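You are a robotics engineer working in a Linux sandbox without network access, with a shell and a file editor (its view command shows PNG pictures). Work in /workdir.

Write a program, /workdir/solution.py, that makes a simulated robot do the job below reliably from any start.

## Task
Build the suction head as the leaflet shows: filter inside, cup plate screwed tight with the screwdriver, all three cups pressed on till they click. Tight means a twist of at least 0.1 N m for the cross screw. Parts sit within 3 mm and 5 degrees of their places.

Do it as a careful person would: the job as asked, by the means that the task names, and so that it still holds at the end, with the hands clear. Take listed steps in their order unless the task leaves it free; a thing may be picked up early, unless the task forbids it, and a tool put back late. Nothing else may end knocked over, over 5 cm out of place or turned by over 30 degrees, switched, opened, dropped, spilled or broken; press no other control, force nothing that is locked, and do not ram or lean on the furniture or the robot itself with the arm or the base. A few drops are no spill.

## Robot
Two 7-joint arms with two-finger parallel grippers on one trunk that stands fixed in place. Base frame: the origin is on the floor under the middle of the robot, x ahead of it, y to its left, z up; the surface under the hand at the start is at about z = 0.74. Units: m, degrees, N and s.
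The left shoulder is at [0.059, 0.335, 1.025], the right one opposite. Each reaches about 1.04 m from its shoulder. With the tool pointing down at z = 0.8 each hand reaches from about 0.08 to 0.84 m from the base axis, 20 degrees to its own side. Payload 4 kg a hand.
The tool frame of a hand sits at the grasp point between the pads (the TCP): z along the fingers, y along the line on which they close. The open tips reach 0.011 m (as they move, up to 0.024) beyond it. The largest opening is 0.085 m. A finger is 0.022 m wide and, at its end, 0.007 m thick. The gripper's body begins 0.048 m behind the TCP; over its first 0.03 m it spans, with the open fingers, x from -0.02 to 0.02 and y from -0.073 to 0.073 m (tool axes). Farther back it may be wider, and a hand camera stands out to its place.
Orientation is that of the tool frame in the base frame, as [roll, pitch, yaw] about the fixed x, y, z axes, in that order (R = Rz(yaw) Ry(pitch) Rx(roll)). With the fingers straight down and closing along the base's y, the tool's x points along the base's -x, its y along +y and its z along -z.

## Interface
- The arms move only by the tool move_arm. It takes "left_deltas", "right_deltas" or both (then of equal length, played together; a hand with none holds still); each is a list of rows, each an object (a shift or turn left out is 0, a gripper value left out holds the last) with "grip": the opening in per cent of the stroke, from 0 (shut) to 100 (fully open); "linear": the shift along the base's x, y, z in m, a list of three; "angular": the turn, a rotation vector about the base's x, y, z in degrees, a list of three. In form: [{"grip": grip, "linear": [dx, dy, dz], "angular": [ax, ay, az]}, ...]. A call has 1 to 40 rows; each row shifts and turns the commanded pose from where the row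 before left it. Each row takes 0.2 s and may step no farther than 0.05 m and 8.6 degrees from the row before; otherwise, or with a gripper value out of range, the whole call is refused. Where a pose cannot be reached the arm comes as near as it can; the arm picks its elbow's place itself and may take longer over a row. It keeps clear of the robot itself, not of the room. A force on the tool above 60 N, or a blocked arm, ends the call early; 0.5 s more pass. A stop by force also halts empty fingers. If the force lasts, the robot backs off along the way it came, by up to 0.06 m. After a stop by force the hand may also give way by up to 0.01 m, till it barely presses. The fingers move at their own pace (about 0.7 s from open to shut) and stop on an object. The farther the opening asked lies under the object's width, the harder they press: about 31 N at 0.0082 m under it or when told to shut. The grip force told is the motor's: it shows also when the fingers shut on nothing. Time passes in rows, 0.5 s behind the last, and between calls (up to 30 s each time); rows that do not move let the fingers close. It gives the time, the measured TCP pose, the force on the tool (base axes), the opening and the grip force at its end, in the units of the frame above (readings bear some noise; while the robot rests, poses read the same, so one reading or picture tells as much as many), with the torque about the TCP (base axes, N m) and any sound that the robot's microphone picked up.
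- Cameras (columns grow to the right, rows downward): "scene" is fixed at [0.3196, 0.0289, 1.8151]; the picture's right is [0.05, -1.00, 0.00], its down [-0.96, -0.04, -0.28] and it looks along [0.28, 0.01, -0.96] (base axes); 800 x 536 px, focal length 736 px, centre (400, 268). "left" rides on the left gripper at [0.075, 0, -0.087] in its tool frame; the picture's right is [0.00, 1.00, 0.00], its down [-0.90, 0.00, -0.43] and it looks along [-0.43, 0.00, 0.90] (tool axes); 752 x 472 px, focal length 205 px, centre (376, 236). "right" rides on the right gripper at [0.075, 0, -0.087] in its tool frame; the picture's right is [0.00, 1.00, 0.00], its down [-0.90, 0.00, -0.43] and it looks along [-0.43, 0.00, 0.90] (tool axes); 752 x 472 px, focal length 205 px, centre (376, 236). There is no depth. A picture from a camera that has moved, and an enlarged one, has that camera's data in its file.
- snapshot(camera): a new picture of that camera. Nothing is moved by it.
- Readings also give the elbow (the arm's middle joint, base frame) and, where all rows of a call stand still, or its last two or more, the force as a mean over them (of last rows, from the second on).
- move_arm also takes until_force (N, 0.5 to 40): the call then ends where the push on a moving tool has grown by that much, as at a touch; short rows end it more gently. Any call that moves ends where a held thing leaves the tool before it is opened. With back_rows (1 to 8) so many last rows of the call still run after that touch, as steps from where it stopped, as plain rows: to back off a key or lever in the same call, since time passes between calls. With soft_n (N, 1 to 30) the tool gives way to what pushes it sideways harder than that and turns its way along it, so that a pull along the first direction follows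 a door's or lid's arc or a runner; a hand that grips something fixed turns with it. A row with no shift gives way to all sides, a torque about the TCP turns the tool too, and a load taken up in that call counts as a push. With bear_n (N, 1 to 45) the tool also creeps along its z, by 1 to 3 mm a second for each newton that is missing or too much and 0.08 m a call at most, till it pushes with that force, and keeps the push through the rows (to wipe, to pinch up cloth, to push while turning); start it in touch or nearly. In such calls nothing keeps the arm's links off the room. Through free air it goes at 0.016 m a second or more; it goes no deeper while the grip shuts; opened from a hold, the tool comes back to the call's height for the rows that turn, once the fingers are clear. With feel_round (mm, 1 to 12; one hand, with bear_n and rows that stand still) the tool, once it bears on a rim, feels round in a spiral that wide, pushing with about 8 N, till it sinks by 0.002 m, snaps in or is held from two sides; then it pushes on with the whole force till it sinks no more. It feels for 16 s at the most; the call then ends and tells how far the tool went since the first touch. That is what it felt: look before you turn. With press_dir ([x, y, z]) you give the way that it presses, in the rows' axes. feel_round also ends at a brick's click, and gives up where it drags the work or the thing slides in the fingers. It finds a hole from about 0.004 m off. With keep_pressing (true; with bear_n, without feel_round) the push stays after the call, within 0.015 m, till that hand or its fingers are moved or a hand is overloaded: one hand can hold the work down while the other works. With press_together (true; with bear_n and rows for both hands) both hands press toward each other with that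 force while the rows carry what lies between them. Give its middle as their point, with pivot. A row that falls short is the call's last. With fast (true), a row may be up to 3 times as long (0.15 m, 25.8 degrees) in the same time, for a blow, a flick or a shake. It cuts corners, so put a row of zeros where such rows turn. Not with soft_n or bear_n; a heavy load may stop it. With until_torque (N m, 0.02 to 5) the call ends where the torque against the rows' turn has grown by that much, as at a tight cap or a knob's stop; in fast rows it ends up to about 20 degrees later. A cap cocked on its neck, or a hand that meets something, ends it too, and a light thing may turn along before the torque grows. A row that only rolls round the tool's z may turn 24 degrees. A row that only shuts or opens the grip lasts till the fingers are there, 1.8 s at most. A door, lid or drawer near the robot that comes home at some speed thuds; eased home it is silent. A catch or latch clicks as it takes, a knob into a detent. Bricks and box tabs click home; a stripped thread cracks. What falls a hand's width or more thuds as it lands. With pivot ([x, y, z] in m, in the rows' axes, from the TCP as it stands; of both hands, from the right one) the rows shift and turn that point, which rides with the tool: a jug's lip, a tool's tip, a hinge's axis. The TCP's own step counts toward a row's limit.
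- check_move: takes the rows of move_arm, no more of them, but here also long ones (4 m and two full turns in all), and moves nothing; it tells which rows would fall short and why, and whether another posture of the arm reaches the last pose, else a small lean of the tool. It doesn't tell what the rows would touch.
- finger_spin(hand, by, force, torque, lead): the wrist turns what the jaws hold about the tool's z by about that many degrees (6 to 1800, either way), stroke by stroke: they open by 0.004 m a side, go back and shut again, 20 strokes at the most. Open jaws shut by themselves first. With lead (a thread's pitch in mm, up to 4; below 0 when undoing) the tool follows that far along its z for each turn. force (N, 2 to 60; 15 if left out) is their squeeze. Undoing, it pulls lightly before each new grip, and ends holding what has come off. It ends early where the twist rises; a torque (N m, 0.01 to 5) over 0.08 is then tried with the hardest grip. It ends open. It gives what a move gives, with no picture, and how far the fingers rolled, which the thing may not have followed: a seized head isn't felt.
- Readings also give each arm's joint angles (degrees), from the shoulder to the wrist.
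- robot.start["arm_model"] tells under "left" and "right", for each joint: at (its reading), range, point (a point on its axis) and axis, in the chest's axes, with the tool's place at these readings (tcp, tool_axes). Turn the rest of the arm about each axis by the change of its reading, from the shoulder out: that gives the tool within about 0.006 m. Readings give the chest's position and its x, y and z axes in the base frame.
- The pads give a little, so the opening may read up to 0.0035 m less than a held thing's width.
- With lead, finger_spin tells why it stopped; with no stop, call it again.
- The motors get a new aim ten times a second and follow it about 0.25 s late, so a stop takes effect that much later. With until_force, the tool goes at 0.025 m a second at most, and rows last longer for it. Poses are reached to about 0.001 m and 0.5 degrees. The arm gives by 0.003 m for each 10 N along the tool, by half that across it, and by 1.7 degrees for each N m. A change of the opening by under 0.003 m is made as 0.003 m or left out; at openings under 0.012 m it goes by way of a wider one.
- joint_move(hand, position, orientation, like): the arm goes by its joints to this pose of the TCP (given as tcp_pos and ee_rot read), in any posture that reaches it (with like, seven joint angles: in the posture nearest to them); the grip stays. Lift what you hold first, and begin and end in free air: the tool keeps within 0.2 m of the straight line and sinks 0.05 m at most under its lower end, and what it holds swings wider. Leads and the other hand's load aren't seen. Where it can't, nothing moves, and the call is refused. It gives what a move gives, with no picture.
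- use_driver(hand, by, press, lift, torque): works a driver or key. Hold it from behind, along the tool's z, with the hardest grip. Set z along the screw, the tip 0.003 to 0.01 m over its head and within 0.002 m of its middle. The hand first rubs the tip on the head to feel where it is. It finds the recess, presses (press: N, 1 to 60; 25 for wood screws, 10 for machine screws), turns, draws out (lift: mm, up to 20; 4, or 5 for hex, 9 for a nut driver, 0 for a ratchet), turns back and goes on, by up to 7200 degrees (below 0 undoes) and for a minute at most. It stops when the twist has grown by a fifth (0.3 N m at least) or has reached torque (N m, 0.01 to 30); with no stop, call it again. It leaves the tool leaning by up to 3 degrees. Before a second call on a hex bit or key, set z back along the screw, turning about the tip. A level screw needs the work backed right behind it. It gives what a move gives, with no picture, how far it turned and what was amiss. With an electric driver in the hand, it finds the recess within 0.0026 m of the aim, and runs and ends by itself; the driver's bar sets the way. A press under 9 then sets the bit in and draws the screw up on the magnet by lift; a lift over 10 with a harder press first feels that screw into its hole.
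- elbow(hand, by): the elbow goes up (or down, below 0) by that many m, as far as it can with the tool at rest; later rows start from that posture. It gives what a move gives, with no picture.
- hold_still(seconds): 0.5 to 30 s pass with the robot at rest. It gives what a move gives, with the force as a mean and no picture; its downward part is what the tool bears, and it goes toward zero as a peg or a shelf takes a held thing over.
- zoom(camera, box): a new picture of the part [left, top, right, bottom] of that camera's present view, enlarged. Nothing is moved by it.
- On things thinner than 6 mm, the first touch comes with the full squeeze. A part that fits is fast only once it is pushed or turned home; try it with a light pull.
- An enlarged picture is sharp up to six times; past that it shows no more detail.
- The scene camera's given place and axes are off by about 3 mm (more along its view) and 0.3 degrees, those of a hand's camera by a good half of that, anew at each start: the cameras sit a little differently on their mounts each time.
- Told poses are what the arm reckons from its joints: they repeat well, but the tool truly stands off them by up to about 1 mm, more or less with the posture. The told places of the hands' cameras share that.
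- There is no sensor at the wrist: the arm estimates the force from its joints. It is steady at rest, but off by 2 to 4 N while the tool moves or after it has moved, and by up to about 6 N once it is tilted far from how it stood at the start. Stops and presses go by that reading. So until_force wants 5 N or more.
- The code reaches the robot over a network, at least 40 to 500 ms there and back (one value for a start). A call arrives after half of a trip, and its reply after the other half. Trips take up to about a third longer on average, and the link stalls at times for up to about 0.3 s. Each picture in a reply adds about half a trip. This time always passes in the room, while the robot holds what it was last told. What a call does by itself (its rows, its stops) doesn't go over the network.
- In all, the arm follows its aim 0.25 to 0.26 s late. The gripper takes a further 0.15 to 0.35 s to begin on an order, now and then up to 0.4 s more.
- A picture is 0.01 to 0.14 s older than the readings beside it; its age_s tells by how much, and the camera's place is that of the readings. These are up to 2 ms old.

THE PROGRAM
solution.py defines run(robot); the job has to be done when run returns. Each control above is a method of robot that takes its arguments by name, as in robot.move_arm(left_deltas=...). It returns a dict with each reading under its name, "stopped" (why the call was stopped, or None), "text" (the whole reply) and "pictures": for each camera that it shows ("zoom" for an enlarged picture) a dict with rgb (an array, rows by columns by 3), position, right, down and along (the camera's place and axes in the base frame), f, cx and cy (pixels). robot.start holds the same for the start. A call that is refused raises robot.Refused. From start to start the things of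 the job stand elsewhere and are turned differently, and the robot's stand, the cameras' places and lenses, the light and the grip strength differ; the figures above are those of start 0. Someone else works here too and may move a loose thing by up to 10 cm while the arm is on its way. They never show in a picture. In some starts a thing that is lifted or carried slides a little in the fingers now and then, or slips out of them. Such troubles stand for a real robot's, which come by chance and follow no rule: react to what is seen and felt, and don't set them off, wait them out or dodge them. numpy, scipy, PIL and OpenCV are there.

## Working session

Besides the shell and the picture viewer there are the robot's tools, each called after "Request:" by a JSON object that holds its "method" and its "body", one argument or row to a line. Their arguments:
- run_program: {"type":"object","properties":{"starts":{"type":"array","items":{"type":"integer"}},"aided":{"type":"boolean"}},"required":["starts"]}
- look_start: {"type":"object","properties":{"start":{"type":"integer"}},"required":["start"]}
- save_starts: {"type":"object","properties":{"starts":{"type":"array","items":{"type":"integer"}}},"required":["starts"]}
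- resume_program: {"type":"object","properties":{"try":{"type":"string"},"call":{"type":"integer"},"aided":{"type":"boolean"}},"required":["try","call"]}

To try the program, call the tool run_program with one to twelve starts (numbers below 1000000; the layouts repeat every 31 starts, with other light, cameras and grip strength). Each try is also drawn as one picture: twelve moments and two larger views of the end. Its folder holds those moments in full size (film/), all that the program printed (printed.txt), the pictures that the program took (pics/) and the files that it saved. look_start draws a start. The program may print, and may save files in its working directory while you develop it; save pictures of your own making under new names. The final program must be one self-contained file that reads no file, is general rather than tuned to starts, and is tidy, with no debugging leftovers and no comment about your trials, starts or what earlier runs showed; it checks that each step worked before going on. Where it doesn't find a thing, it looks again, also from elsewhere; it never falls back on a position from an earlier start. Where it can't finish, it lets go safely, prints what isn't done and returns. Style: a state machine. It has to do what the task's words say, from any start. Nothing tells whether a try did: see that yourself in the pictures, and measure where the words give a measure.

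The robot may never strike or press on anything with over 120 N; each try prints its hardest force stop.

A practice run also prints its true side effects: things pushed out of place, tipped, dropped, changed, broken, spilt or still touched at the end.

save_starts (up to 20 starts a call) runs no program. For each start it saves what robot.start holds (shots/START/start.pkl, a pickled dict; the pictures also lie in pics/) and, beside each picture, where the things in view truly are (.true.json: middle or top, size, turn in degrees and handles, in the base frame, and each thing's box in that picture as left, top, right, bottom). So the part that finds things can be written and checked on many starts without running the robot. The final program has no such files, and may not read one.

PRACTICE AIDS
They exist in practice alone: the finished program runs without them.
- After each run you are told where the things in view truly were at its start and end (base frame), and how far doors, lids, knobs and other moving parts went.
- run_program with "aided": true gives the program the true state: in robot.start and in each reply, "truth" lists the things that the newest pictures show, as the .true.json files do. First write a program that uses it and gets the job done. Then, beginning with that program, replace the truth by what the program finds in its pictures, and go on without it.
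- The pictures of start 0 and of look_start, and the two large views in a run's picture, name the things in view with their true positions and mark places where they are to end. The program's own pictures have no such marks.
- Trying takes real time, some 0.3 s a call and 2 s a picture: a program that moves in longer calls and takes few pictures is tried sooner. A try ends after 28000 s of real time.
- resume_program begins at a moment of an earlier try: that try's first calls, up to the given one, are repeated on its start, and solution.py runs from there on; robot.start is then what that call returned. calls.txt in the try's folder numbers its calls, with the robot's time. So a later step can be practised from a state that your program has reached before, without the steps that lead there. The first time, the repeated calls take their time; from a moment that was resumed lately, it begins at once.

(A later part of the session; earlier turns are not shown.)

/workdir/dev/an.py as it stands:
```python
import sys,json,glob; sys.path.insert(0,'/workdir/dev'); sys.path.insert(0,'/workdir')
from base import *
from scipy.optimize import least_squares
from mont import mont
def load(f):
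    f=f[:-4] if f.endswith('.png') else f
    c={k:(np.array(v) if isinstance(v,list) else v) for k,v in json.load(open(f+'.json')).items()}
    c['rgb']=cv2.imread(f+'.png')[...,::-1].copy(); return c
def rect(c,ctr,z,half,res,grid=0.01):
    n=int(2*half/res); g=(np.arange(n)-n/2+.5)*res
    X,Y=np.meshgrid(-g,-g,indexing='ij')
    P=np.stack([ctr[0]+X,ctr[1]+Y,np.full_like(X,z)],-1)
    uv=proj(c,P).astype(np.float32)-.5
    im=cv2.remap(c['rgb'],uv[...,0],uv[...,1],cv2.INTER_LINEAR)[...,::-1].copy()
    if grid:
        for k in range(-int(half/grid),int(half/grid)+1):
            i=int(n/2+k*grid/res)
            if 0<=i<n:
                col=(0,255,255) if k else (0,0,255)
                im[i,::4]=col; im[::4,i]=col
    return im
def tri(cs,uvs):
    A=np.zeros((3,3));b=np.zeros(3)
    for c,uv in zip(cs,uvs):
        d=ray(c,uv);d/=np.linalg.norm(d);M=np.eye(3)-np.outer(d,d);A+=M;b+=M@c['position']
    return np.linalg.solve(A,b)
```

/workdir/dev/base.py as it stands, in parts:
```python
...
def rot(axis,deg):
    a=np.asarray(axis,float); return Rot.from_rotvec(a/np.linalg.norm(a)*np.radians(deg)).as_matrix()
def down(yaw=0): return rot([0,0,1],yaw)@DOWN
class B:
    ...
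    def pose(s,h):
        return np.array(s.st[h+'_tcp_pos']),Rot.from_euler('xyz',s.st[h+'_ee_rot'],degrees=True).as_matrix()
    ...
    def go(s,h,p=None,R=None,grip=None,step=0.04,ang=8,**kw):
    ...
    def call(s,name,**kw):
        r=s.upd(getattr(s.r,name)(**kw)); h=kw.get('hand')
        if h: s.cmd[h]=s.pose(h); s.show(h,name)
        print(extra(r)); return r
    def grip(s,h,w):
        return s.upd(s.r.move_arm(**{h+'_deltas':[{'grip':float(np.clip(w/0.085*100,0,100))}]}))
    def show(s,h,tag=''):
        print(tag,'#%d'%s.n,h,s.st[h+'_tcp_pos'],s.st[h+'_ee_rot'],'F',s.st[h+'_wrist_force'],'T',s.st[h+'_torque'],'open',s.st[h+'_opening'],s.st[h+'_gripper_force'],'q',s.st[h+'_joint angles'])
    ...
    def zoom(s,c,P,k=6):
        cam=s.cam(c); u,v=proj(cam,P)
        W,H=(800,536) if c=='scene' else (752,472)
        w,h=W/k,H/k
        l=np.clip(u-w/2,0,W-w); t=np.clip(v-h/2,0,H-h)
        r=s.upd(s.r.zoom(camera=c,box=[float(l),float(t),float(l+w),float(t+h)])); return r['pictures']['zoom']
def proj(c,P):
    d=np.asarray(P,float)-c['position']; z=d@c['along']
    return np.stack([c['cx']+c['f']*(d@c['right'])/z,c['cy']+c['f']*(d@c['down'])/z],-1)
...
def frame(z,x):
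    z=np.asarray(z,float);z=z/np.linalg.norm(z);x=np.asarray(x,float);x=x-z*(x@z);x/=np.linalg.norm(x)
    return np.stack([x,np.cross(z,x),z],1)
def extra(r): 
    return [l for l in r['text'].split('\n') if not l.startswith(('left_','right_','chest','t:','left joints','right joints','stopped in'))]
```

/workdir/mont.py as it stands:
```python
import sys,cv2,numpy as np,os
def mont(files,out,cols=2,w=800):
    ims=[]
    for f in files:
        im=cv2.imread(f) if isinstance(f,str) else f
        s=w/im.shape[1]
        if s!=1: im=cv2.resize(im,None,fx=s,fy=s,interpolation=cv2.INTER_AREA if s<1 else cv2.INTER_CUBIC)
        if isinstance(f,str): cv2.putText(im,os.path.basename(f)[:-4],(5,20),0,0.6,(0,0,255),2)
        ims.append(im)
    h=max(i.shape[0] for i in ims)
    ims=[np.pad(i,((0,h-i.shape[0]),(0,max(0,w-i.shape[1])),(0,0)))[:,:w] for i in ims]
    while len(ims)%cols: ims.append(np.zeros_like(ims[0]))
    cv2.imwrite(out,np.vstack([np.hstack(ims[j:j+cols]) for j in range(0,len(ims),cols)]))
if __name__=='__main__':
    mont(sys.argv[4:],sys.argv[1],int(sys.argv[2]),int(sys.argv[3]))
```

Request:
{"method": "resume_program", "body": {
  "try": "runs/011_start0",
  "call": 94,
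  "aided": true
}}

```text
start 0: the program ran to its end; ended at 128 s after 11 calls; force stops 0; side effects: sh driver is still touched; picture: runs/013_start0/film.png
truly, at the start (base frame, m): air filter middle [0.667, 0.181, 0.759], turned -29.0 degrees; cup plate middle [0.606, 0.457, 0.755], turned -56.0 degrees; cross screw middle [0.722, -0.047, 0.744], turned -29.0 degrees; cross screw middle [0.665, -0.007, 0.744], turned 11.0 degrees; suction cup middle [0.644, -0.278, 0.758], turned 31.0 degrees; suction cup middle [0.727, 0.158, 0.758], turned 92.0 degrees; suction cup middle [0.705, -0.194, 0.758], turned -172.0 degrees; cross screwdriver middle [0.551, -0.128, 0.755], turned -81.0 degrees
truly, at the end (base frame, m): cup plate middle [0.585, 0.09, 0.83], turned -90.0 degrees; cross screw middle [0.6, 0.125, 0.824], turned -59.0 degrees; cross screw middle [0.665, -0.007, 0.744], turned 11.0 degrees; suction cup middle [0.644, -0.278, 0.758], turned 31.0 degrees; suction cup middle [0.727, 0.158, 0.758], turned 92.0 degrees; suction cup middle [0.705, -0.194, 0.758], turned -172.0 degrees; cross screwdriver middle [0.451, 0.0, 0.918], turned -22.0 degrees
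 #2 right [0.4503, -0.1508, 0.8602] [179.2, -69.9, 90.5] F [1.2, -0.5, 1.0] T [-0.03, 0.08, 0.28] open 0.0848 0.0 q [-57.2, 85.3, -70.8, 112.9, 10.1, 32.2, 95.2]
 #3 left [0.4494, 0.0006, 1.0] [-179.9, -0.1, -90.0] F [-0.1, -0.4, -1.6] T [0.04, 0.13, 0.06] open 0.0336 31.5 q [28.8, 30.8, -19.2, 75.3, 10.0, 75.3, 42.0]
 #6 left [0.4499, 0.0001, 0.9999] [179.8, 0.1, -0.1] F [1.4, -0.2, -1.1] T [-0.05, 0.31, -0.1] open 0.0336 30.5 q [40.7, 29.4, 1.1, 75.7, -0.8, 74.9, -39.4]
 #9 left [0.4499, 0.0009, 0.9995] [179.9, 0.1, 90.0] F [0.5, 0.4, -1.0] T [-0.16, 0.08, 0.12] open 0.0336 30.8 q [52.8, 29.9, 21.5, 76.5, -10.9, 75.5, -121.3]
```

```bash
cd /workdir/dev; cat > m6.py <<'EOF'
from an import *
fs=sorted(glob.glob('/workdir/runs/013_start0/pics/*_zoom.png'))[-6:]
def vrect(c,ctr,half,res):
    xs=np.arange(-half[0],half[0],res); zs=np.arange(half[1],-half[1],-res)
    X,Z=np.meshgrid(xs,zs); P=np.stack([ctr[0]+X,ctr[1]+0*X,ctr[2]+Z],-1)
    uv=proj(c,P).astype(np.float32)-.5
    im=cv2.remap(c['rgb'],uv[...,0],uv[...,1],cv2.INTER_LINEAR)[...,::-1].copy()
    for i,x in enumerate(xs):
        if abs(x/0.01-round(x/0.01))<res/0.02: im[::4,i]=(0,0,255) if abs(x)<0.001 else (0,255,255)
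    for i,x in enumerate(zs):
        if abs(x/0.01-round(x/0.01))<res/0.02: im[i,::4]=(0,0,255) if abs(x)<0.001 else (0,255,255)
    return im
out=[vrect(load(f),[0.45,0,0.92],(0.04,0.12),0.0003) for f in fs[::2]]+[vrect(load(f),[0.45,0,0.84],(0.0133,0.04),0.0001) for f in fs[1::2]]
mont(out,'/workdir/v/a.png',6,267)
EOF
python3 m6.py
```

```text
(no output)
```

View /workdir/v/a.png

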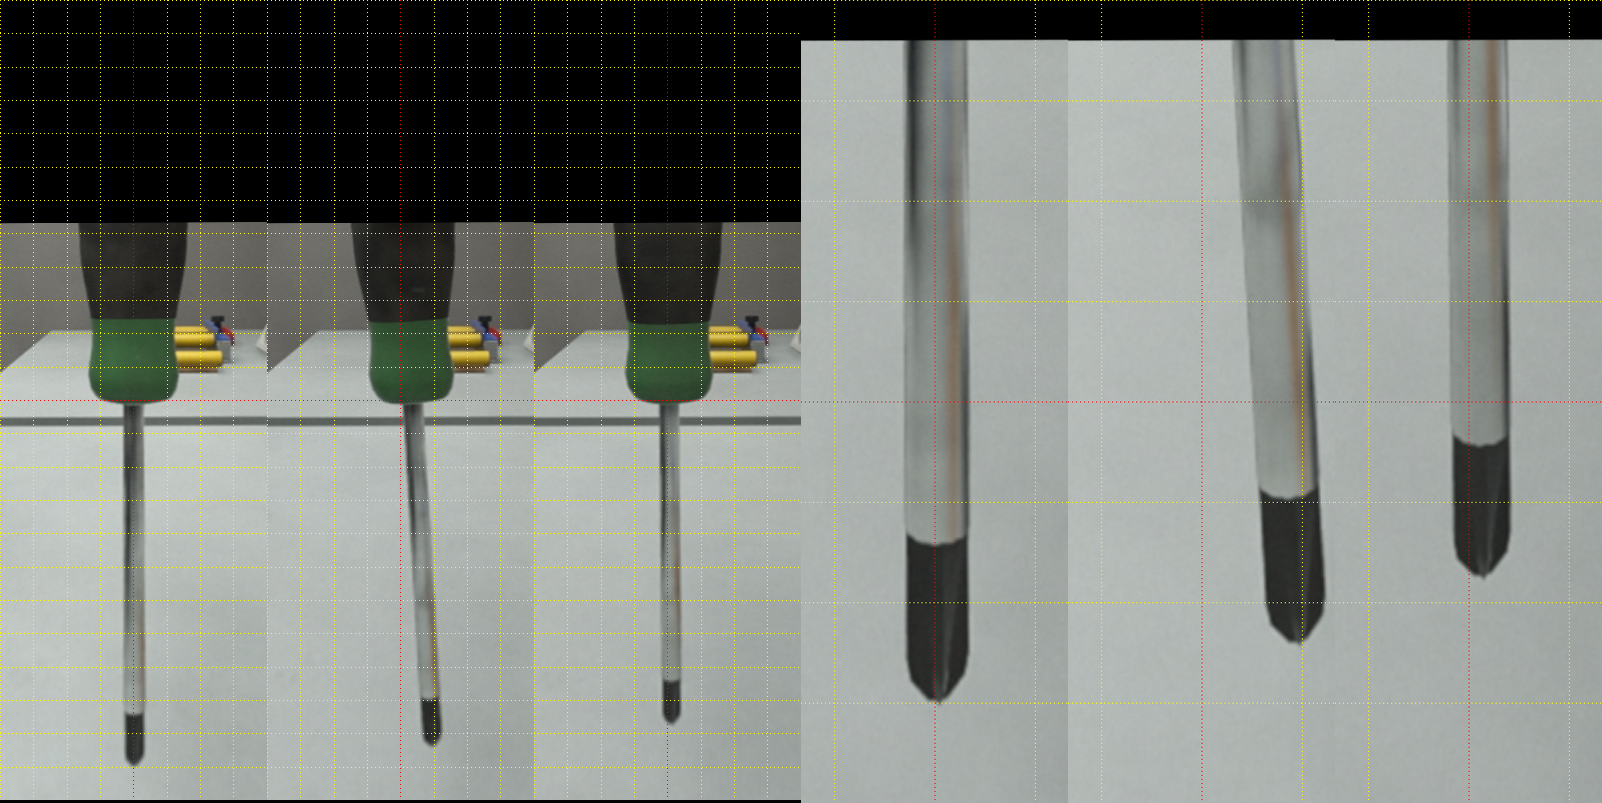

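```bash
cd /workdir; cat > solution.py <<'EOF'
import sys; sys.path.insert(0,'/workdir/dev')
from base import *
def run(robot):
    b=B(robot); L='left'; Rr='right'
    H=np.array([0.600,0.090,0.815])
    hole=H+[0,0.035,0.008]
    b.go(Rr,[0.50,-0.07,0.90],frame([0.3,0.6,-0.8],[-0.3,-0.6,0]),grip=0.085)
    R=down(90); t=np.array([0.0085,0,0.184])
    b.go(L,hole+[0,0,0.0115+0.015]-R@t,R,step=0.005); b.show(L)
    b.go(L,hole+[0,0,0.0115+0.005]-R@t,R,step=0.003); b.show(L)
    b.zoom(Rr,hole+[0,0,0.01],6)
    for i in range(5):
        t0=time.time()
        r=b.call('use_driver',hand=L,by=3600,press=10,lift=4,torque=0.25); print(r['t'],time.time()-t0)
        p,R=b.pose(L); print('tip',p+R@t)
        b.zoom(Rr,hole+[0,0,0.01],6); b.zoom(L,hole+[0,0,0.01],6)
        if r['stopped']: break
EOF
```

```text
(no output)
```

Request:
{"method": "resume_program", "body": {
  "try": "runs/011_start0",
  "call": 94,
  "aided": true
}}

```text
start 0: the program ran to its end; ended at 186 s after 7 calls; force stops 0; side effects: sh driver is still touched; picture: runs/014_start0/film.png
truly, at the start (base frame, m): air filter middle [0.667, 0.181, 0.759], turned -29.0 degrees; cup plate middle [0.606, 0.457, 0.755], turned -56.0 degrees; cross screw middle [0.722, -0.047, 0.744], turned -29.0 degrees; cross screw middle [0.665, -0.007, 0.744], turned 11.0 degrees; suction cup middle [0.644, -0.278, 0.758], turned 31.0 degrees; suction cup middle [0.727, 0.158, 0.758], turned 92.0 degrees; suction cup middle [0.705, -0.194, 0.758], turned -172.0 degrees; cross screwdriver middle [0.551, -0.128, 0.755], turned -81.0 degrees
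truly, at the end (base frame, m): cup plate middle [0.585, 0.09, 0.83], turned -90.0 degrees; cross screw middle [0.6, 0.125, 0.824], turned -59.0 degrees; cross screw middle [0.665, -0.007, 0.744], turned 11.0 degrees; suction cup middle [0.644, -0.278, 0.758], turned 31.0 degrees; suction cup middle [0.727, 0.158, 0.758], turned 92.0 degrees; suction cup middle [0.705, -0.194, 0.758], turned -172.0 degrees; cross screwdriver middle [0.592, 0.133, 0.925], turned 159.0 degrees; leaflet middle [0.891, 0.059, 0.873], turned -93.0 degrees
 #2 left [0.5998, 0.1343, 1.034] [-179.9, -0.2, -90.0] F [0.1, -1.0, -0.9] T [0.05, 0.03, 0.09] open 0.0336 30.6 q [12.3, 39.2, -17.0, 53.9, 10.5, 88.0, 64.0]
 #3 left [0.5996, 0.134, 1.0236] [-179.9, -0.2, -90.0] F [1.2, 0.7, -0.1] T [-0.15, 0.21, 0.12] open 0.0336 31.5 q [12.2, 39.3, -16.9, 55.5, 10.6, 86.3, 63.8]
STOPPED the bit has found no recess
use_driver #5 left [0.598, 0.1299, 1.0064] [-178.3, 2.8, 0.8] F [-0.4, 0.9, -0.6] T [-0.12, -0.01, 0.1] open 0.0328 31.1 q [29.7, 41.9, 21.6, 53.9, -13.2, 89.5, -13.3]
['turned: 0.0', 'stopped: the bit has found no recess']
185.7 24.154309272766113
tip [0.5974 0.1354 0.8223]
```

```bash
cd /workdir; sed -n 72,84p runs/011_start0/calls.txt | tr '\n' ';'; cat > solution.py <<'EOF'
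import sys; sys.path.insert(0,'/workdir/dev')
from base import *
def run(robot):
    b=B(robot); L='left'; Rr='right'
    H=np.array([0.600,0.090,0.815])
    hole=H+[0,0.035,0.008]
    p,R=b.pose(L)
    b.go(L,p+R@[-0.0014,0,0],R@rot([0,1,0],3.06)); b.show(L)
    b.grip(L,0); b.show(L,'closed'); b.show(Rr)
    b.grip(Rr,0.05)
    p,R=b.pose(Rr); b.go(Rr,p-R[:,2]*0.08,R); b.show(L)
    b.go(Rr,[0.45,-0.15,0.95],R)
    b.go(L,[0.45,0.05,1.0],down(270))
    b.go(Rr,[0.45,-0.15,0.86],frame([0,0.94,-0.34],[0,0,1]),grip=0.085); b.show(Rr)
    for yaw in (270,180,90):
        b.go(L,[0.45,0.0,1.0],down(yaw)); b.show(L)
        b.zoom(Rr,[0.45,0,0.92],2); b.zoom(Rr,[0.45,0,0.83],6)
    b.go(Rr,[0.45,-0.25,0.95],R)
    R=down(90); t=np.array([0.0,0,0.184])
    b.go(L,[0.45,0.0,1.08],R)
    b.go(L,hole+[0,0,0.0115+0.05]-R@t,R)
    b.go(L,hole+[0,0,0.0115+0.005]-R@t,R,step=0.005); b.show(L)
    b.zoom(L,hole+[0,0,0.01],6)
    for i in range(5):
        t0=time.time()
        r=b.call('use_driver',hand=L,by=3600,press=10,lift=4,torque=0.25); print(r['t'],time.time()-t0)
        p,R=b.pose(L); print('tip',p+R@t)
        b.zoom(L,hole+[0,0,0.01],6)
        if r['stopped']: break
EOF
```

```text
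72 91.8 s move_arm;73 93.4 s move_arm;74 95.1 s move_arm;75 97.1 s move_arm;76 97.2 s zoom;77 99.0 s move_arm;78 100.8 s move_arm;79 100.9 s zoom;80 101.1 s zoom;81 102.5 s move_arm;82 102.6 s zoom;83 104.1 s move_arm;84 105.5 s move_arm;
```

Request:
{"method": "resume_program", "body": {
  "try": "runs/011_start0",
  "call": 81,
  "aided": true
}}

```text
start 0: the program ran to its end; ended at 129 s after 23 calls; force stops 0; side effects: none; picture: runs/015_start0/film.png
truly, at the start (base frame, m): air filter middle [0.667, 0.181, 0.759], turned -29.0 degrees; cup plate middle [0.606, 0.457, 0.755], turned -56.0 degrees; cross screw middle [0.722, -0.047, 0.744], turned -29.0 degrees; cross screw middle [0.665, -0.007, 0.744], turned 11.0 degrees; suction cup middle [0.644, -0.278, 0.758], turned 31.0 degrees; suction cup middle [0.727, 0.158, 0.758], turned 92.0 degrees; suction cup middle [0.705, -0.194, 0.758], turned -172.0 degrees; cross screwdriver middle [0.551, -0.128, 0.755], turned -81.0 degrees
truly, at the end (base frame, m): cup plate middle [0.585, 0.09, 0.83], turned -90.0 degrees; cross screw middle [0.6, 0.125, 0.824], turned -59.0 degrees; cross screw middle [0.665, -0.007, 0.744], turned 11.0 degrees; suction cup middle [0.644, -0.278, 0.758], turned 31.0 degrees; suction cup middle [0.727, 0.158, 0.758], turned 92.0 degrees; suction cup middle [0.705, -0.194, 0.758], turned -172.0 degrees; cross screwdriver middle [0.543, -0.119, 0.755], turned -74.0 degrees; leaflet middle [0.891, 0.059, 0.873], turned -93.0 degrees
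 #1 left [0.4498, 0.0257, 0.997] [179.7, 41.8, 89.9] F [-0.9, -2.4, -0.2] T [0.23, 0.1, 0.25] open 0.06 0.0 q [18.3, 20.9, 5.8, 106.4, -54.5, 56.1, -69.7]
closed #2 left [0.4498, 0.0257, 0.997] [179.7, 41.8, 89.9] F [-0.8, -2.3, -0.2] T [0.23, 0.12, 0.25] open 0.0 22.4 q [18.3, 20.9, 5.7, 106.4, -54.5, 56.1, -69.7]
 #2 right [0.5389, -0.0809, 0.884] [179.9, -2.1, 98.7] F [1.0, 0.2, -1.0] T [-0.2, 0.18, -0.04] open 0.0 24.1 q [5.7, 44.9, -37.9, 80.4, 27.0, 63.2, 51.6]
 #4 left [0.4498, 0.0256, 0.9969] [179.7, 41.8, 89.9] F [-0.7, -2.4, 0.0] T [0.14, 0.16, 0.26] open 0.0 22.1 q [18.3, 20.9, 5.8, 106.4, -54.5, 56.1, -69.7]
 #7 right [0.4504, -0.1506, 0.8606] [178.8, -69.9, 90.9] F [1.9, 0.2, 1.0] T [0.0, -0.07, 0.35] open 0.0851 0.0 q [-55.9, 81.8, -66.8, 112.9, 0.1, 31.8, 104.8]
 #8 left [0.4502, 0.0, 1.0007] [-179.8, 0.2, 89.9] F [-0.7, 1.0, 0.2] T [-0.25, 0.14, 0.07] open 0.0 22.4 q [49.5, 29.7, 16.2, 75.9, -8.5, 75.6, -123.2]
 #11 left [0.4501, 0.0, 1.0008] [-180.0, 0.2, -0.2] F [0.9, 0.3, 0.8] T [-0.06, 0.19, 0.09] open 0.0 22.6 q [37.4, 29.8, -4.4, 75.1, 2.1, 75.4, -41.6]
 #14 left [0.4502, 0.0001, 0.9996] [-180.0, 0.4, -90.3] F [0.1, 0.6, 0.7] T [-0.12, 0.15, 0.02] open 0.0 22.9 q [25.9, 32.1, -25.0, 74.6, 13.6, 76.4, 39.5]
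 #20 left [0.5998, 0.1253, 1.0229] [180.0, 0.3, -90.1] F [0.6, -0.1, 0.9] T [-0.16, 0.1, 0.3] open 0.0 22.6 q [11.2, 40.8, -22.3, 54.1, 14.6, 87.6, 60.9]
STOPPED shut, and nothing is held
use_driver #22 left [0.5997, 0.1252, 1.0232] [180.0, 0.3, -90.1] F [0.6, -0.1, 0.9] T [-0.17, 0.11, 0.29] open 0.0 22.3 q [11.2, 40.7, -22.3, 54.1, 14.6, 87.6, 60.9]
['turned: 0.0', 'stopped: shut, and nothing is held']
129.3 0.06645464897155762
tip [0.5997 0.1262 0.8392]
```

```bash
cd /workdir; for r in 010 011 012 015; do echo $r; sed -n 68,84p runs/${r}_start0/calls.txt | tr '\n' ';'; echo; done; ls runs/015_start0/pics | head -20 | tr '\n' ' '; ls runs/015_start0/film;  ls -la runs/015_start0
```

```text
010
68 85.1 s zoom;69 86.5 s move_arm;70 86.6 s zoom;71 89.0 s move_arm;72 91.8 s move_arm;73 93.4 s move_arm;74 94.6 s move_arm;75 96.0 s move_arm;76 96.1 s zoom;77 98.7 s move_arm;78 100.6 s move_arm;79 100.7 s zoom;80 100.8 s zoom;81 102.5 s move_arm;82 102.5 s zoom;83 104.0 s move_arm;84 105.4 s move_arm;
011
68 85.1 s zoom;69 86.5 s move_arm;70 86.6 s zoom;71 89.0 s move_arm;72 91.8 s move_arm;73 93.4 s move_arm;74 95.1 s move_arm;75 97.1 s move_arm;76 97.2 s zoom;77 99.0 s move_arm;78 100.8 s move_arm;79 100.9 s zoom;80 101.1 s zoom;81 102.5 s move_arm;82 102.6 s zoom;83 104.1 s move_arm;84 105.5 s move_arm;
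012
68 85.1 s zoom;69 86.5 s move_arm;70 86.6 s zoom;71 89.0 s move_arm;72 91.8 s move_arm;73 93.4 s move_arm;74 95.1 s move_arm;75 97.1 s move_arm;76 97.2 s zoom;77 99.0 s move_arm;78 100.8 s move_arm;79 100.9 s zoom;80 101.1 s zoom;81 102.5 s move_arm;82 102.6 s zoom;83 104.1 s move_arm;84 105.5 s move_arm;
015
68 85.1 s zoom;69 86.5 s move_arm;70 86.6 s zoom;71 89.0 s move_arm;72 91.8 s move_arm;73 93.4 s move_arm;74 95.1 s move_arm;75 97.1 s move_arm;76 97.2 s zoom;77 97.8 s move_arm;78 99.6 s move_arm;79 99.7 s zoom;80 99.9 s zoom;81 101.3 s move_arm;82 102.1 s move_arm;83 103.9 s move_arm;84 105.3 s move_arm;
117_zoom.json 117_zoom.png 118_zoom.json 118_zoom.png 121_zoom.json 121_zoom.png 122_zoom.json 122_zoom.png 124_zoom.json 124_zoom.png 125_zoom.json 125_zoom.png 131_zoom.json 131_zoom.png 133_zoom.json 133_zoom.png 00_87s.png
01_92s.png
02_92s.png
03_97s.png
04_104s.png
05_104s.png
06_110s.png
07_110s.png
08_118s.png
09_125s.png
10_125s.png
11_129s.png
total 1088
drwxr-xr-x  4 agent agent    4096 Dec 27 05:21 .
drwxr-xr-x 15 agent agent    4096 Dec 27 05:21 ..
-rw-r--r--  1 agent agent    1856 Jan  1  1970 calls.txt
drwxr-xr-x  2 agent agent    4096 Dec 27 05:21 film
-rw-r--r--  1 agent agent 1084105 Jan  1  1970 film.png
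drwxr-xr-x  2 agent agent    4096 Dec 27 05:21 pics
-rw-r--r--  1 agent agent    1709 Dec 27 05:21 printed.txt
-rw-r--r--  1 agent agent    1184 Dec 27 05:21 solution.py
```

Request:
{"method": "resume_program", "body": {
  "try": "runs/011_start0",
  "call": 82,
  "aided": true
}}

```text
start 0: the program ran to its end; ended at 128 s after 23 calls; force stops 0; side effects: none; picture: runs/016_start0/film.png
truly, at the start (base frame, m): air filter middle [0.667, 0.181, 0.759], turned -29.0 degrees; cup plate middle [0.606, 0.457, 0.755], turned -56.0 degrees; cross screw middle [0.722, -0.047, 0.744], turned -29.0 degrees; cross screw middle [0.665, -0.007, 0.744], turned 11.0 degrees; suction cup middle [0.644, -0.278, 0.758], turned 31.0 degrees; suction cup middle [0.727, 0.158, 0.758], turned 92.0 degrees; suction cup middle [0.705, -0.194, 0.758], turned -172.0 degrees; cross screwdriver middle [0.551, -0.128, 0.755], turned -81.0 degrees
truly, at the end (base frame, m): cup plate middle [0.585, 0.09, 0.83], turned -90.0 degrees; cross screw middle [0.6, 0.125, 0.824], turned -59.0 degrees; cross screw middle [0.665, -0.007, 0.744], turned 11.0 degrees; suction cup middle [0.644, -0.278, 0.758], turned 31.0 degrees; suction cup middle [0.727, 0.158, 0.758], turned 92.0 degrees; suction cup middle [0.705, -0.194, 0.758], turned -172.0 degrees; cross screwdriver middle [0.543, -0.119, 0.755], turned -74.0 degrees; leaflet middle [0.891, 0.059, 0.873], turned -93.0 degrees
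 #1 left [0.4495, 0.0259, 0.9972] [-180.0, 41.8, 89.9] F [-0.6, -2.0, -0.4] T [-0.05, 0.04, 0.13] open 0.06 0.0 q [18.3, 20.9, 5.8, 106.3, -54.3, 56.4, -69.9]
closed #2 left [0.4498, 0.0257, 0.9972] [-180.0, 41.8, 89.9] F [-1.5, -2.3, -0.5] T [0.06, -0.09, 0.21] open 0.0 22.3 q [18.3, 21.0, 5.8, 106.2, -54.3, 56.4, -70.0]
 #2 right [0.5389, -0.0808, 0.8839] [179.9, -2.1, 98.7] F [1.3, -0.4, 0.7] T [-0.13, 0.2, -0.02] open 0.0 23.9 q [5.7, 44.9, -37.9, 80.4, 27.0, 63.2, 51.6]
 #4 left [0.4499, 0.0257, 0.9972] [-180.0, 41.8, 90.0] F [-0.9, -1.8, -0.6] T [0.03, 0.04, 0.02] open 0.0 22.5 q [18.3, 21.0, 5.8, 106.2, -54.3, 56.4, -70.0]
 #7 right [0.4499, -0.1499, 0.8603] [179.8, -70.2, 89.9] F [1.3, -0.2, 0.6] T [0.05, 0.08, 0.21] open 0.0851 0.1 q [-55.9, 82.1, -66.8, 112.9, 0.0, 31.8, 104.7]
 #8 left [0.4497, -0.0, 1.0004] [-179.9, 0.3, 89.7] F [0.2, -0.3, 0.4] T [0.05, 0.11, 0.17] open 0.0 22.5 q [49.5, 29.6, 16.1, 76.1, -8.4, 75.3, -123.1]
 #11 left [0.4491, 0.0001, 0.9997] [-180.0, 0.2, -0.5] F [-1.5, -0.6, 0.6] T [0.1, -0.06, 0.11] open 0.0 22.5 q [37.4, 29.7, -4.5, 75.4, 2.2, 75.1, -41.4]
 #14 left [0.4493, 0.0002, 1.0003] [-179.8, 0.2, -90.2] F [0.0, -0.9, 0.9] T [0.23, 0.01, 0.23] open 0.0 22.5 q [25.8, 31.8, -25.1, 75.0, 13.5, 76.1, 39.5]
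 #20 left [0.5994, 0.1256, 1.0239] [-179.9, 0.2, -90.1] F [-0.3, -0.7, 2.2] T [0.08, 0.14, 0.15] open 0.0 22.8 q [11.1, 40.6, -22.4, 54.4, 14.5, 87.4, 60.9]
STOPPED shut, and nothing is held
use_driver #22 left [0.5994, 0.1255, 1.0241] [-179.9, 0.1, -90.1] F [-0.3, -0.7, 2.2] T [0.08, 0.11, 0.16] open 0.0 22.1 q [11.1, 40.5, -22.4, 54.4, 14.5, 87.3, 60.9]
['turned: 0.0', 'stopped: shut, and nothing is held']
127.4 0.0723118782043457
tip [0.5997 0.1258 0.8401]
```

```bash
cd /workdir; python3 - <<'EOF'
s=open('solution.py').read()
s=s.replace("""    p,R=b.pose(L)
    b.go(L,p+R@[-0.0014""","""    c=np.array([0.543,-0.119,0.7555]); u=np.array([np.cos(np.radians(-74)),np.sin(np.radians(-74)),0]) # toward tip
    g=c-u*0.044
    R=frame([0,0,-1],-u)
    b.go(Rr,[*g[:2],0.85],R,grip=0.044); b.grip(Rr,0.044)
    b.go(Rr,[*g[:2],0.743+0.023],R,step=0.02); b.show(Rr); b.grip(Rr,0); b.show(Rr,'drv')
    b.go(Rr,[*g[:2],0.88],R); b.show(Rr)
    a=np.radians(45); M=np.array([0.45,0,0.97])
    RG=frame([0,np.sin(a),-np.cos(a)],[0,1,1])
    b.go(Rr,M-RG@[0,0,0.0105],RG); b.show(Rr)
    h=RG[:,0]; RL=frame(-h,[0,1,0])
    end=M+h*0.058
    b.go(L,end+h*0.05,RL)
    b.go(L,end-h*0.020,RL,step=0.02); b.show(L)
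    p,R=b.cmd[L]
    b.go(L,p+R@[-0.0014""")
open('solution.py','w').write(s)
EOF
```

```text
(no output)
```

Request:
{"method": "resume_program", "body": {
  "try": "runs/016_start0",
  "call": 77,
  "aided": true
}}

```text
start 0: the program ran to its end; ended at 309 s after 35 calls; force stops 0; side effects: sh driver is still touched; picture: runs/017_start0/film.png
truly, at the start (base frame, m): air filter middle [0.667, 0.181, 0.759], turned -29.0 degrees; cup plate middle [0.606, 0.457, 0.755], turned -56.0 degrees; cross screw middle [0.722, -0.047, 0.744], turned -29.0 degrees; cross screw middle [0.665, -0.007, 0.744], turned 11.0 degrees; suction cup middle [0.644, -0.278, 0.758], turned 31.0 degrees; suction cup middle [0.727, 0.158, 0.758], turned 92.0 degrees; suction cup middle [0.705, -0.194, 0.758], turned -172.0 degrees; cross screwdriver middle [0.551, -0.128, 0.755], turned -81.0 degrees
truly, at the end (base frame, m): cup plate middle [0.585, 0.09, 0.83], turned -90.0 degrees; cross screw middle [0.6, 0.125, 0.818], turned -48.0 degrees; cross screw middle [0.665, -0.007, 0.744], turned 11.0 degrees; suction cup middle [0.644, -0.278, 0.758], turned 31.0 degrees; suction cup middle [0.727, 0.158, 0.758], turned 92.0 degrees; suction cup middle [0.705, -0.194, 0.758], turned -172.0 degrees; cross screwdriver middle [0.597, 0.124, 0.926], turned -140.0 degrees; leaflet middle [0.891, 0.059, 0.873], turned -93.0 degrees
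6, 43.0, -67.8, 107.0, -1.8, 30.7, 66.7]
resync [0.0044 0.0087 0.0076] []
 #8 left [0.4544, 0.0356, 1.0045] [179.4, 44.6, 90.1] F [-1.5, 12.0, 15.4] T [0.45, 0.23, 0.37] open 0.06 0.1 q [15.3, 20.8, 5.7, 107.1, -57.1, 58.2, -65.9]
 #9 left [0.4546, 0.0359, 1.0042] [179.7, 41.9, 90.5] F [-1.2, 15.0, 14.4] T [0.21, 0.08, 0.23] open 0.06 0.0 q [17.3, 20.2, 6.4, 105.9, -53.9, 57.4, -70.1]
closed #10 left [0.4532, 0.0352, 1.0047] [-179.6, 41.7, 90.4] F [-4.3, 16.4, 14.1] T [0.15, 0.29, 0.09] open 0.0328 30.7 q [17.3, 20.6, 6.4, 105.2, -53.2, 58.4, -70.7]
 #10 right [0.4533, -0.0184, 0.9698] [179.6, -44.6, 90.2] F [3.3, -18.6, -14.3] T [0.05, -0.34, 0.18] open 0.0061 29.7 q [-28.5, 43.4, -67.2, 107.6, -1.2, 30.6, 67.2]
 #12 left [0.4505, 0.0256, 0.9975] [-179.8, 41.7, 90.1] F [-0.8, -1.6, -1.0] T [0.03, 0.09, 0.16] open 0.0328 30.5 q [18.4, 21.1, 5.8, 105.9, -54.0, 56.6, -70.4]
resync [-0.0041 -0.0082 -0.0076] []
 #15 right [0.4502, -0.1501, 0.8588] [179.4, -70.2, 90.9] F [1.4, -0.1, 1.4] T [0.1, -0.17, 0.4] open 0.0851 0.1 q [-56.5, 84.7, -69.5, 112.2, 7.1, 32.8, 98.4]
 #16 left [0.4504, -0.0004, 0.9991] [179.9, 0.0, 89.9] F [-0.2, 1.1, -1.5] T [-0.23, 0.09, 0.06] open 0.0328 30.9 q [50.0, 29.8, 16.5, 76.1, -8.3, 75.2, -123.3]
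 #19 left [0.4501, -0.0, 0.9994] [-180.0, 0.1, -0.2] F [0.1, -0.2, 0.6] T [-0.07, 0.28, -0.02] open 0.0328 31.0 q [37.6, 29.8, -4.1, 75.4, 2.1, 75.0, -41.6]
 #22 left [0.4501, -0.0004, 1.0002] [180.0, 0.0, -90.2] F [0.8, -0.3, -0.5] T [0.0, 0.08, 0.02] open 0.0328 30.7 q [25.8, 31.9, -24.9, 74.7, 13.2, 76.2, 39.7]
 #28 left [0.5998, 0.1247, 1.0234] [180.0, 0.0, -90.0] F [0.0, 0.7, 1.2] T [-0.18, 0.09, 0.22] open 0.0317 30.5 q [11.2, 40.7, -22.2, 54.0, 14.3, 87.5, 61.0]
use_driver #30 left [0.5996, 0.1248, 0.9873] [179.8, -0.6, -168.3] F [0.3, -0.4, -1.3] T [-0.02, 0.12, -0.03] open 0.0317 31.2 q [19.8, 40.0, -1.6, 59.3, 0.8, 81.3, 147.1]
['turned: 676.0']
207.6 29.583542108535767
tip [0.5976 0.125  0.8033]
use_driver #32 left [0.5977, 0.1251, 0.9851] [180.0, -0.9, -166.6] F [0.2, 1.0, 0.3] T [-0.14, 0.1, -0.01] open 0.0312 30.8 q [16.3, 40.3, -8.8, 59.7, 5.2, 81.0, 142.7]
['turned: 855.0']
262.8 22.708465337753296
tip [0.5949 0.1244 0.8011]
STOPPED the twist has grown
use_driver #34 left [0.5983, 0.1244, 0.9789] [-179.8, -0.8, -140.1] F [-0.1, 1.1, -0.7] T [0.05, 0.16, 0.07] open 0.0312 30.3 q [30.4, 40.3, 21.2, 61.9, -14.5, 80.4, 128.8]
['turned: 610.0', 'stopped: the twist has grown']
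308.9 22.839569330215454
tip [0.5967 0.1223 0.7949]
```

```bash
cd /workdir; head -8 runs/017_start0/printed.txt | cut -c1-200; sed -n 76,90p runs/017_start0/calls.txt | tr '\n' ';'; ls runs/017_start0/film; cd dev; cat > m6b.py <<'EOF'
from an import *
exec(open('m6.py').read().split('out=')[0].replace('013','017').replace('[-6:]','[-10:-4]'))
out=[vrect(load(f),[0.45,0,0.92],(0.04,0.12),0.0003) for f in fs[::2]]+[vrect(load(f),[0.45,0,0.85],(0.0133,0.04),0.0001) for f in fs[1::2]]
mont(out,'/workdir/v/a.png',6,200)
EOF
python3 m6b.py
```

```text
 #3 right [0.531, -0.0769, 0.7663] [-179.7, 0.0, 106.3] F [0.4, -0.2, -1.4] T [-0.02, -0.09, 0.2] open 0.044 0.1 q [10.5, 53.8, -31.5, 86.0, 33.2, 50.0, 53.0]
drv #4 right [0.5311, -0.0769, 0.7667] [-179.7, -0.1, 106.3] F [0.5, -0.6, -1.1] T [0.06, -0.01, 0.2] open 0.0061 29.1 q [10.5, 53.7, -31.5, 86.0, 33.2, 50.0, 53.0]
 #5 right [0.5309, -0.077, 0.88] [-179.6, 0.0, 106.3] F [1.4, 0.6, -1.6] T [-0.01, -0.01, 0.24] open 0.0061 29.6 q [7.8, 45.1, -37.5, 80.6, 28.4, 64.3, 56.7]
 #6 right [0.4502, -0.0077, 0.9781] [179.7, -45.3, 90.4] F [1.2, -0.1, 0.7] T [-0.03, 0.11, 0.07] open 0.0061 29.6 q [-27.6, 43.0, -67.8, 107.0, -1.8, 30.7, 66.7]
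resync [0.0044 0.0087 0.0076] []
 #8 left [0.4544, 0.0356, 1.0045] [179.4, 44.6, 90.1] F [-1.5, 12.0, 15.4] T [0.45, 0.23, 0.37] open 0.06 0.1 q [15.3, 20.8, 5.7, 107.1, -57.1, 58.2, -65.9]
 #9 left [0.4546, 0.0359, 1.0042] [179.7, 41.9, 90.5] F [-1.2, 15.0, 14.4] T [0.21, 0.08, 0.23] open 0.06 0.0 q [17.3, 20.2, 6.4, 105.9, -53.9, 57.4, -70.1]
closed #10 left [0.4532, 0.0352, 1.0047] [-179.6, 41.7, 90.4] F [-4.3, 16.4, 14.1] T [0.15, 0.29, 0.09] open 0.0328 30.7 q [17.3, 20.6, 6.4, 105.2, -53.2, 58.4, -70.7]
76 97.2 s zoom;77 99.0 s move_arm;78 101.0 s move_arm;79 101.8 s move_arm;80 104.1 s move_arm;81 106.0 s move_arm;82 107.2 s move_arm;83 109.2 s move_arm;84 111.0 s move_arm;85 112.4 s move_arm;86 113.2 s move_arm;87 114.8 s move_arm;88 116.2 s move_arm;89 117.3 s move_arm;90 118.7 s move_arm;00_87s.png
01_92s.png
02_97s.png
03_104s.png
04_111s.png
05_117s.png
06_130s.png
07_138s.png
08_208s.png
09_263s.png
10_309s.png
11_309s.png
```

View /workdir/v/a.png

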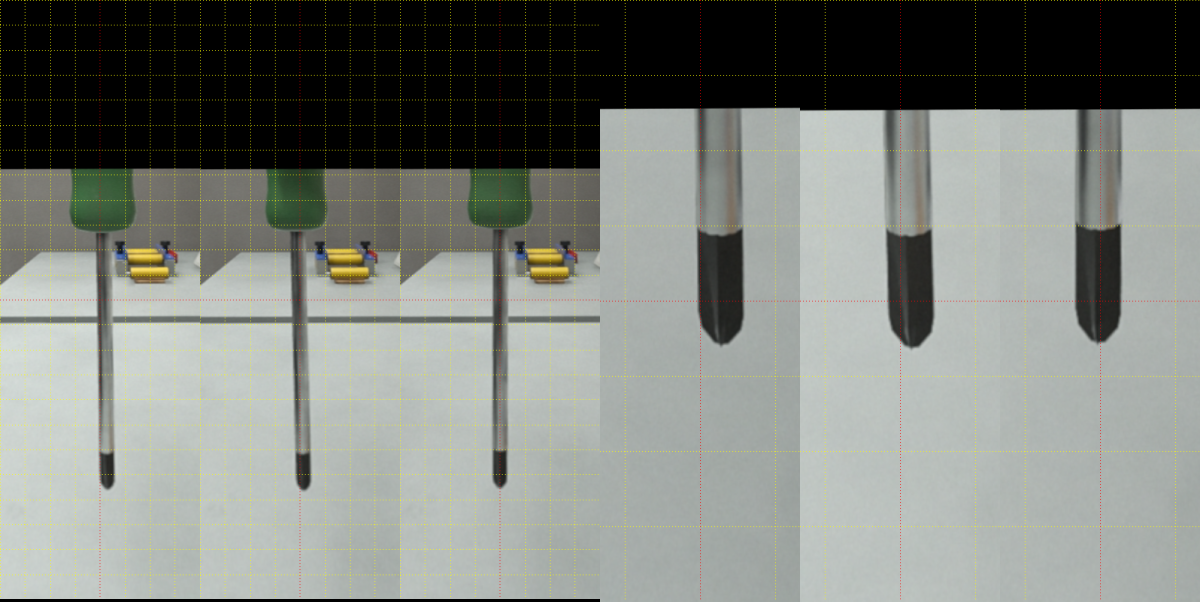

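```bash
cd /workdir; tail -1 runs/017_start0/calls.txt; cat > solution.py <<'EOF'
import sys; sys.path.insert(0,'/workdir/dev')
from base import *
def run(robot):
    b=B(robot); L='left'; Rr='right'
    H=np.array([0.600,0.090,0.815])
    p,R=b.pose(L); b.go(L,p+[0,0,0.08],R); b.go(L,[0.42,0.30,1.08],R)
    R=down(-90)
    C=np.array([0.644,-0.278])
    b.go(Rr,[*C,0.86],R,grip=0.055)
    b.go(Rr,[*C,0.776-0.022+0.022],R,step=0.02); b.show(Rr)
    b.zoom(Rr,[*C,0.76],4)
    b.grip(Rr,0); b.show(Rr,'grip')
    b.go(Rr,[*C,0.90],R); b.show(Rr)
    p,_=b.pose(Rr); b.zoom(Rr,p+[0,0,-0.02],4)
    N=H+[0.03,-0.052,0.025]
    b.go(Rr,N+[0,0,0.036+0.02],R);b.go(Rr,N+[0,0,0.036+0.004],R,step=0.005); b.show(Rr)
    b.zoom(Rr,N,4)
    r=b.go(Rr,N+[0,0,0.036-0.02],R,step=0.0015,until_force=6); b.show(Rr,'touch'); print(extra(r))
    b.zoom(Rr,N,4)
    r=b.call('move_arm',right_deltas=[{}]*10,bear_n=25); b.show(Rr,'bear'); b.cmd[Rr]=b.pose(Rr)
    b.zoom(Rr,N,4)
    r=b.call('move_arm',right_deltas=[{}]*10,bear_n=40); b.show(Rr,'bear'); b.cmd[Rr]=b.pose(Rr)
    p,_=b.pose(Rr)
    r=b.go(Rr,p+[0,0,0.004],R,step=0.001,until_force=6); b.show(Rr,'pull'); print(extra(r))
    b.grip(Rr,0.055)
    b.go(Rr,N+[0,0,0.09],R); b.zoom(Rr,N,4)
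EOF
```

```text
112 309.0 s zoom
```

Request:
{"method": "resume_program", "body": {
  "try": "runs/017_start0",
  "call": 112,
  "aided": true
}}

```text
start 0: the program ran to its end; ended at 352 s after 20 calls; force stops 0; side effects: sh driver is still touched; picture: runs/018_start0/film.png
truly, at the start (base frame, m): air filter middle [0.667, 0.181, 0.759], turned -29.0 degrees; cup plate middle [0.606, 0.457, 0.755], turned -56.0 degrees; cross screw middle [0.722, -0.047, 0.744], turned -29.0 degrees; cross screw middle [0.665, -0.007, 0.744], turned 11.0 degrees; suction cup middle [0.644, -0.278, 0.758], turned 31.0 degrees; suction cup middle [0.727, 0.158, 0.758], turned 92.0 degrees; suction cup middle [0.705, -0.194, 0.758], turned -172.0 degrees; cross screwdriver middle [0.551, -0.128, 0.755], turned -81.0 degrees
truly, at the end (base frame, m): cup plate middle [0.585, 0.089, 0.83], turned -89.0 degrees; cross screw middle [0.6, 0.125, 0.824], turned -59.0 degrees; cross screw middle [0.665, -0.007, 0.744], turned 11.0 degrees; suction cup middle [0.63, 0.039, 0.846], turned 27.0 degrees; suction cup middle [0.727, 0.158, 0.758], turned 92.0 degrees; suction cup middle [0.705, -0.194, 0.758], turned -172.0 degrees; cross screwdriver middle [0.418, 0.295, 1.026], turned -28.0 degrees; leaflet middle [0.891, 0.059, 0.873], turned -93.0 degrees
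 #4 right [0.6437, -0.2787, 0.7759] [179.9, 0.1, 90.3] F [1.7, -0.2, 0.2] T [-0.14, 0.35, 0.05] open 0.0552 0.1 q [-12.6, 59.0, -36.4, 73.6, 36.6, 58.8, 61.2]
grip #6 right [0.6437, -0.2782, 0.7778] [-180.0, 0.0, 90.3] F [2.3, 0.0, 1.7] T [-0.16, 0.26, -0.01] open 0.0272 27.9 q [-12.5, 59.0, -36.5, 73.3, 36.4, 59.2, 61.3]
 #7 right [0.6431, -0.2785, 0.9004] [179.8, 0.0, 90.2] F [1.6, 0.1, -0.9] T [-0.2, 0.18, 0.18] open 0.0272 26.4 q [-13.1, 50.1, -39.6, 66.7, 30.8, 73.1, 65.6]
 #10 right [0.6294, 0.0378, 0.8802] [179.9, 0.1, 90.2] F [0.9, -0.7, -1.1] T [0.12, 0.09, 0.03] open 0.0387 30.9 q [23.9, 63.9, -34.8, 36.4, 31.1, 85.1, 46.3]
STOPPED stopped in row 11 (right hand): the force on the tool changed by as much as was asked; the commanded pose now 
touch #12 right [0.6296, 0.0382, 0.8714] [179.9, 0.1, 90.2] F [1.0, 0.3, -0.3] T [0.08, 0.03, -0.08] open 0.0392 31.0 q [23.9, 64.3, -34.6, 37.2, 31.1, 84.0, 46.1]
[]
['heard: snap']
bear #14 right [0.6322, 0.038, 0.8617] [179.0, -0.5, 90.1] F [-1.1, -3.0, 22.4] T [0.03, 0.13, -0.1] open 0.0397 30.9 q [23.2, 64.2, -34.4, 39.6, 31.2, 81.0, 45.5]
[]
bear #16 right [0.6299, 0.0395, 0.8436] [179.9, -0.8, 90.4] F [-9.5, -6.7, 39.8] T [-0.07, 0.78, 0.09] open 0.0419 24.1 q [23.0, 65.6, -34.3, 40.0, 30.8, 79.8, 46.0]
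STOPPED stopped in row 2 (right hand): the force on the tool changed by as much as was asked; the commanded pose now l
pull #17 right [0.6296, 0.0394, 0.8443] [-179.9, 0.0, 90.5] F [-0.1, -0.4, 2.3] T [0.09, 0.18, -0.15] open 0.0413 23.0 q [23.7, 65.6, -33.3, 39.2, 30.3, 80.7, 46.2]
[]
```

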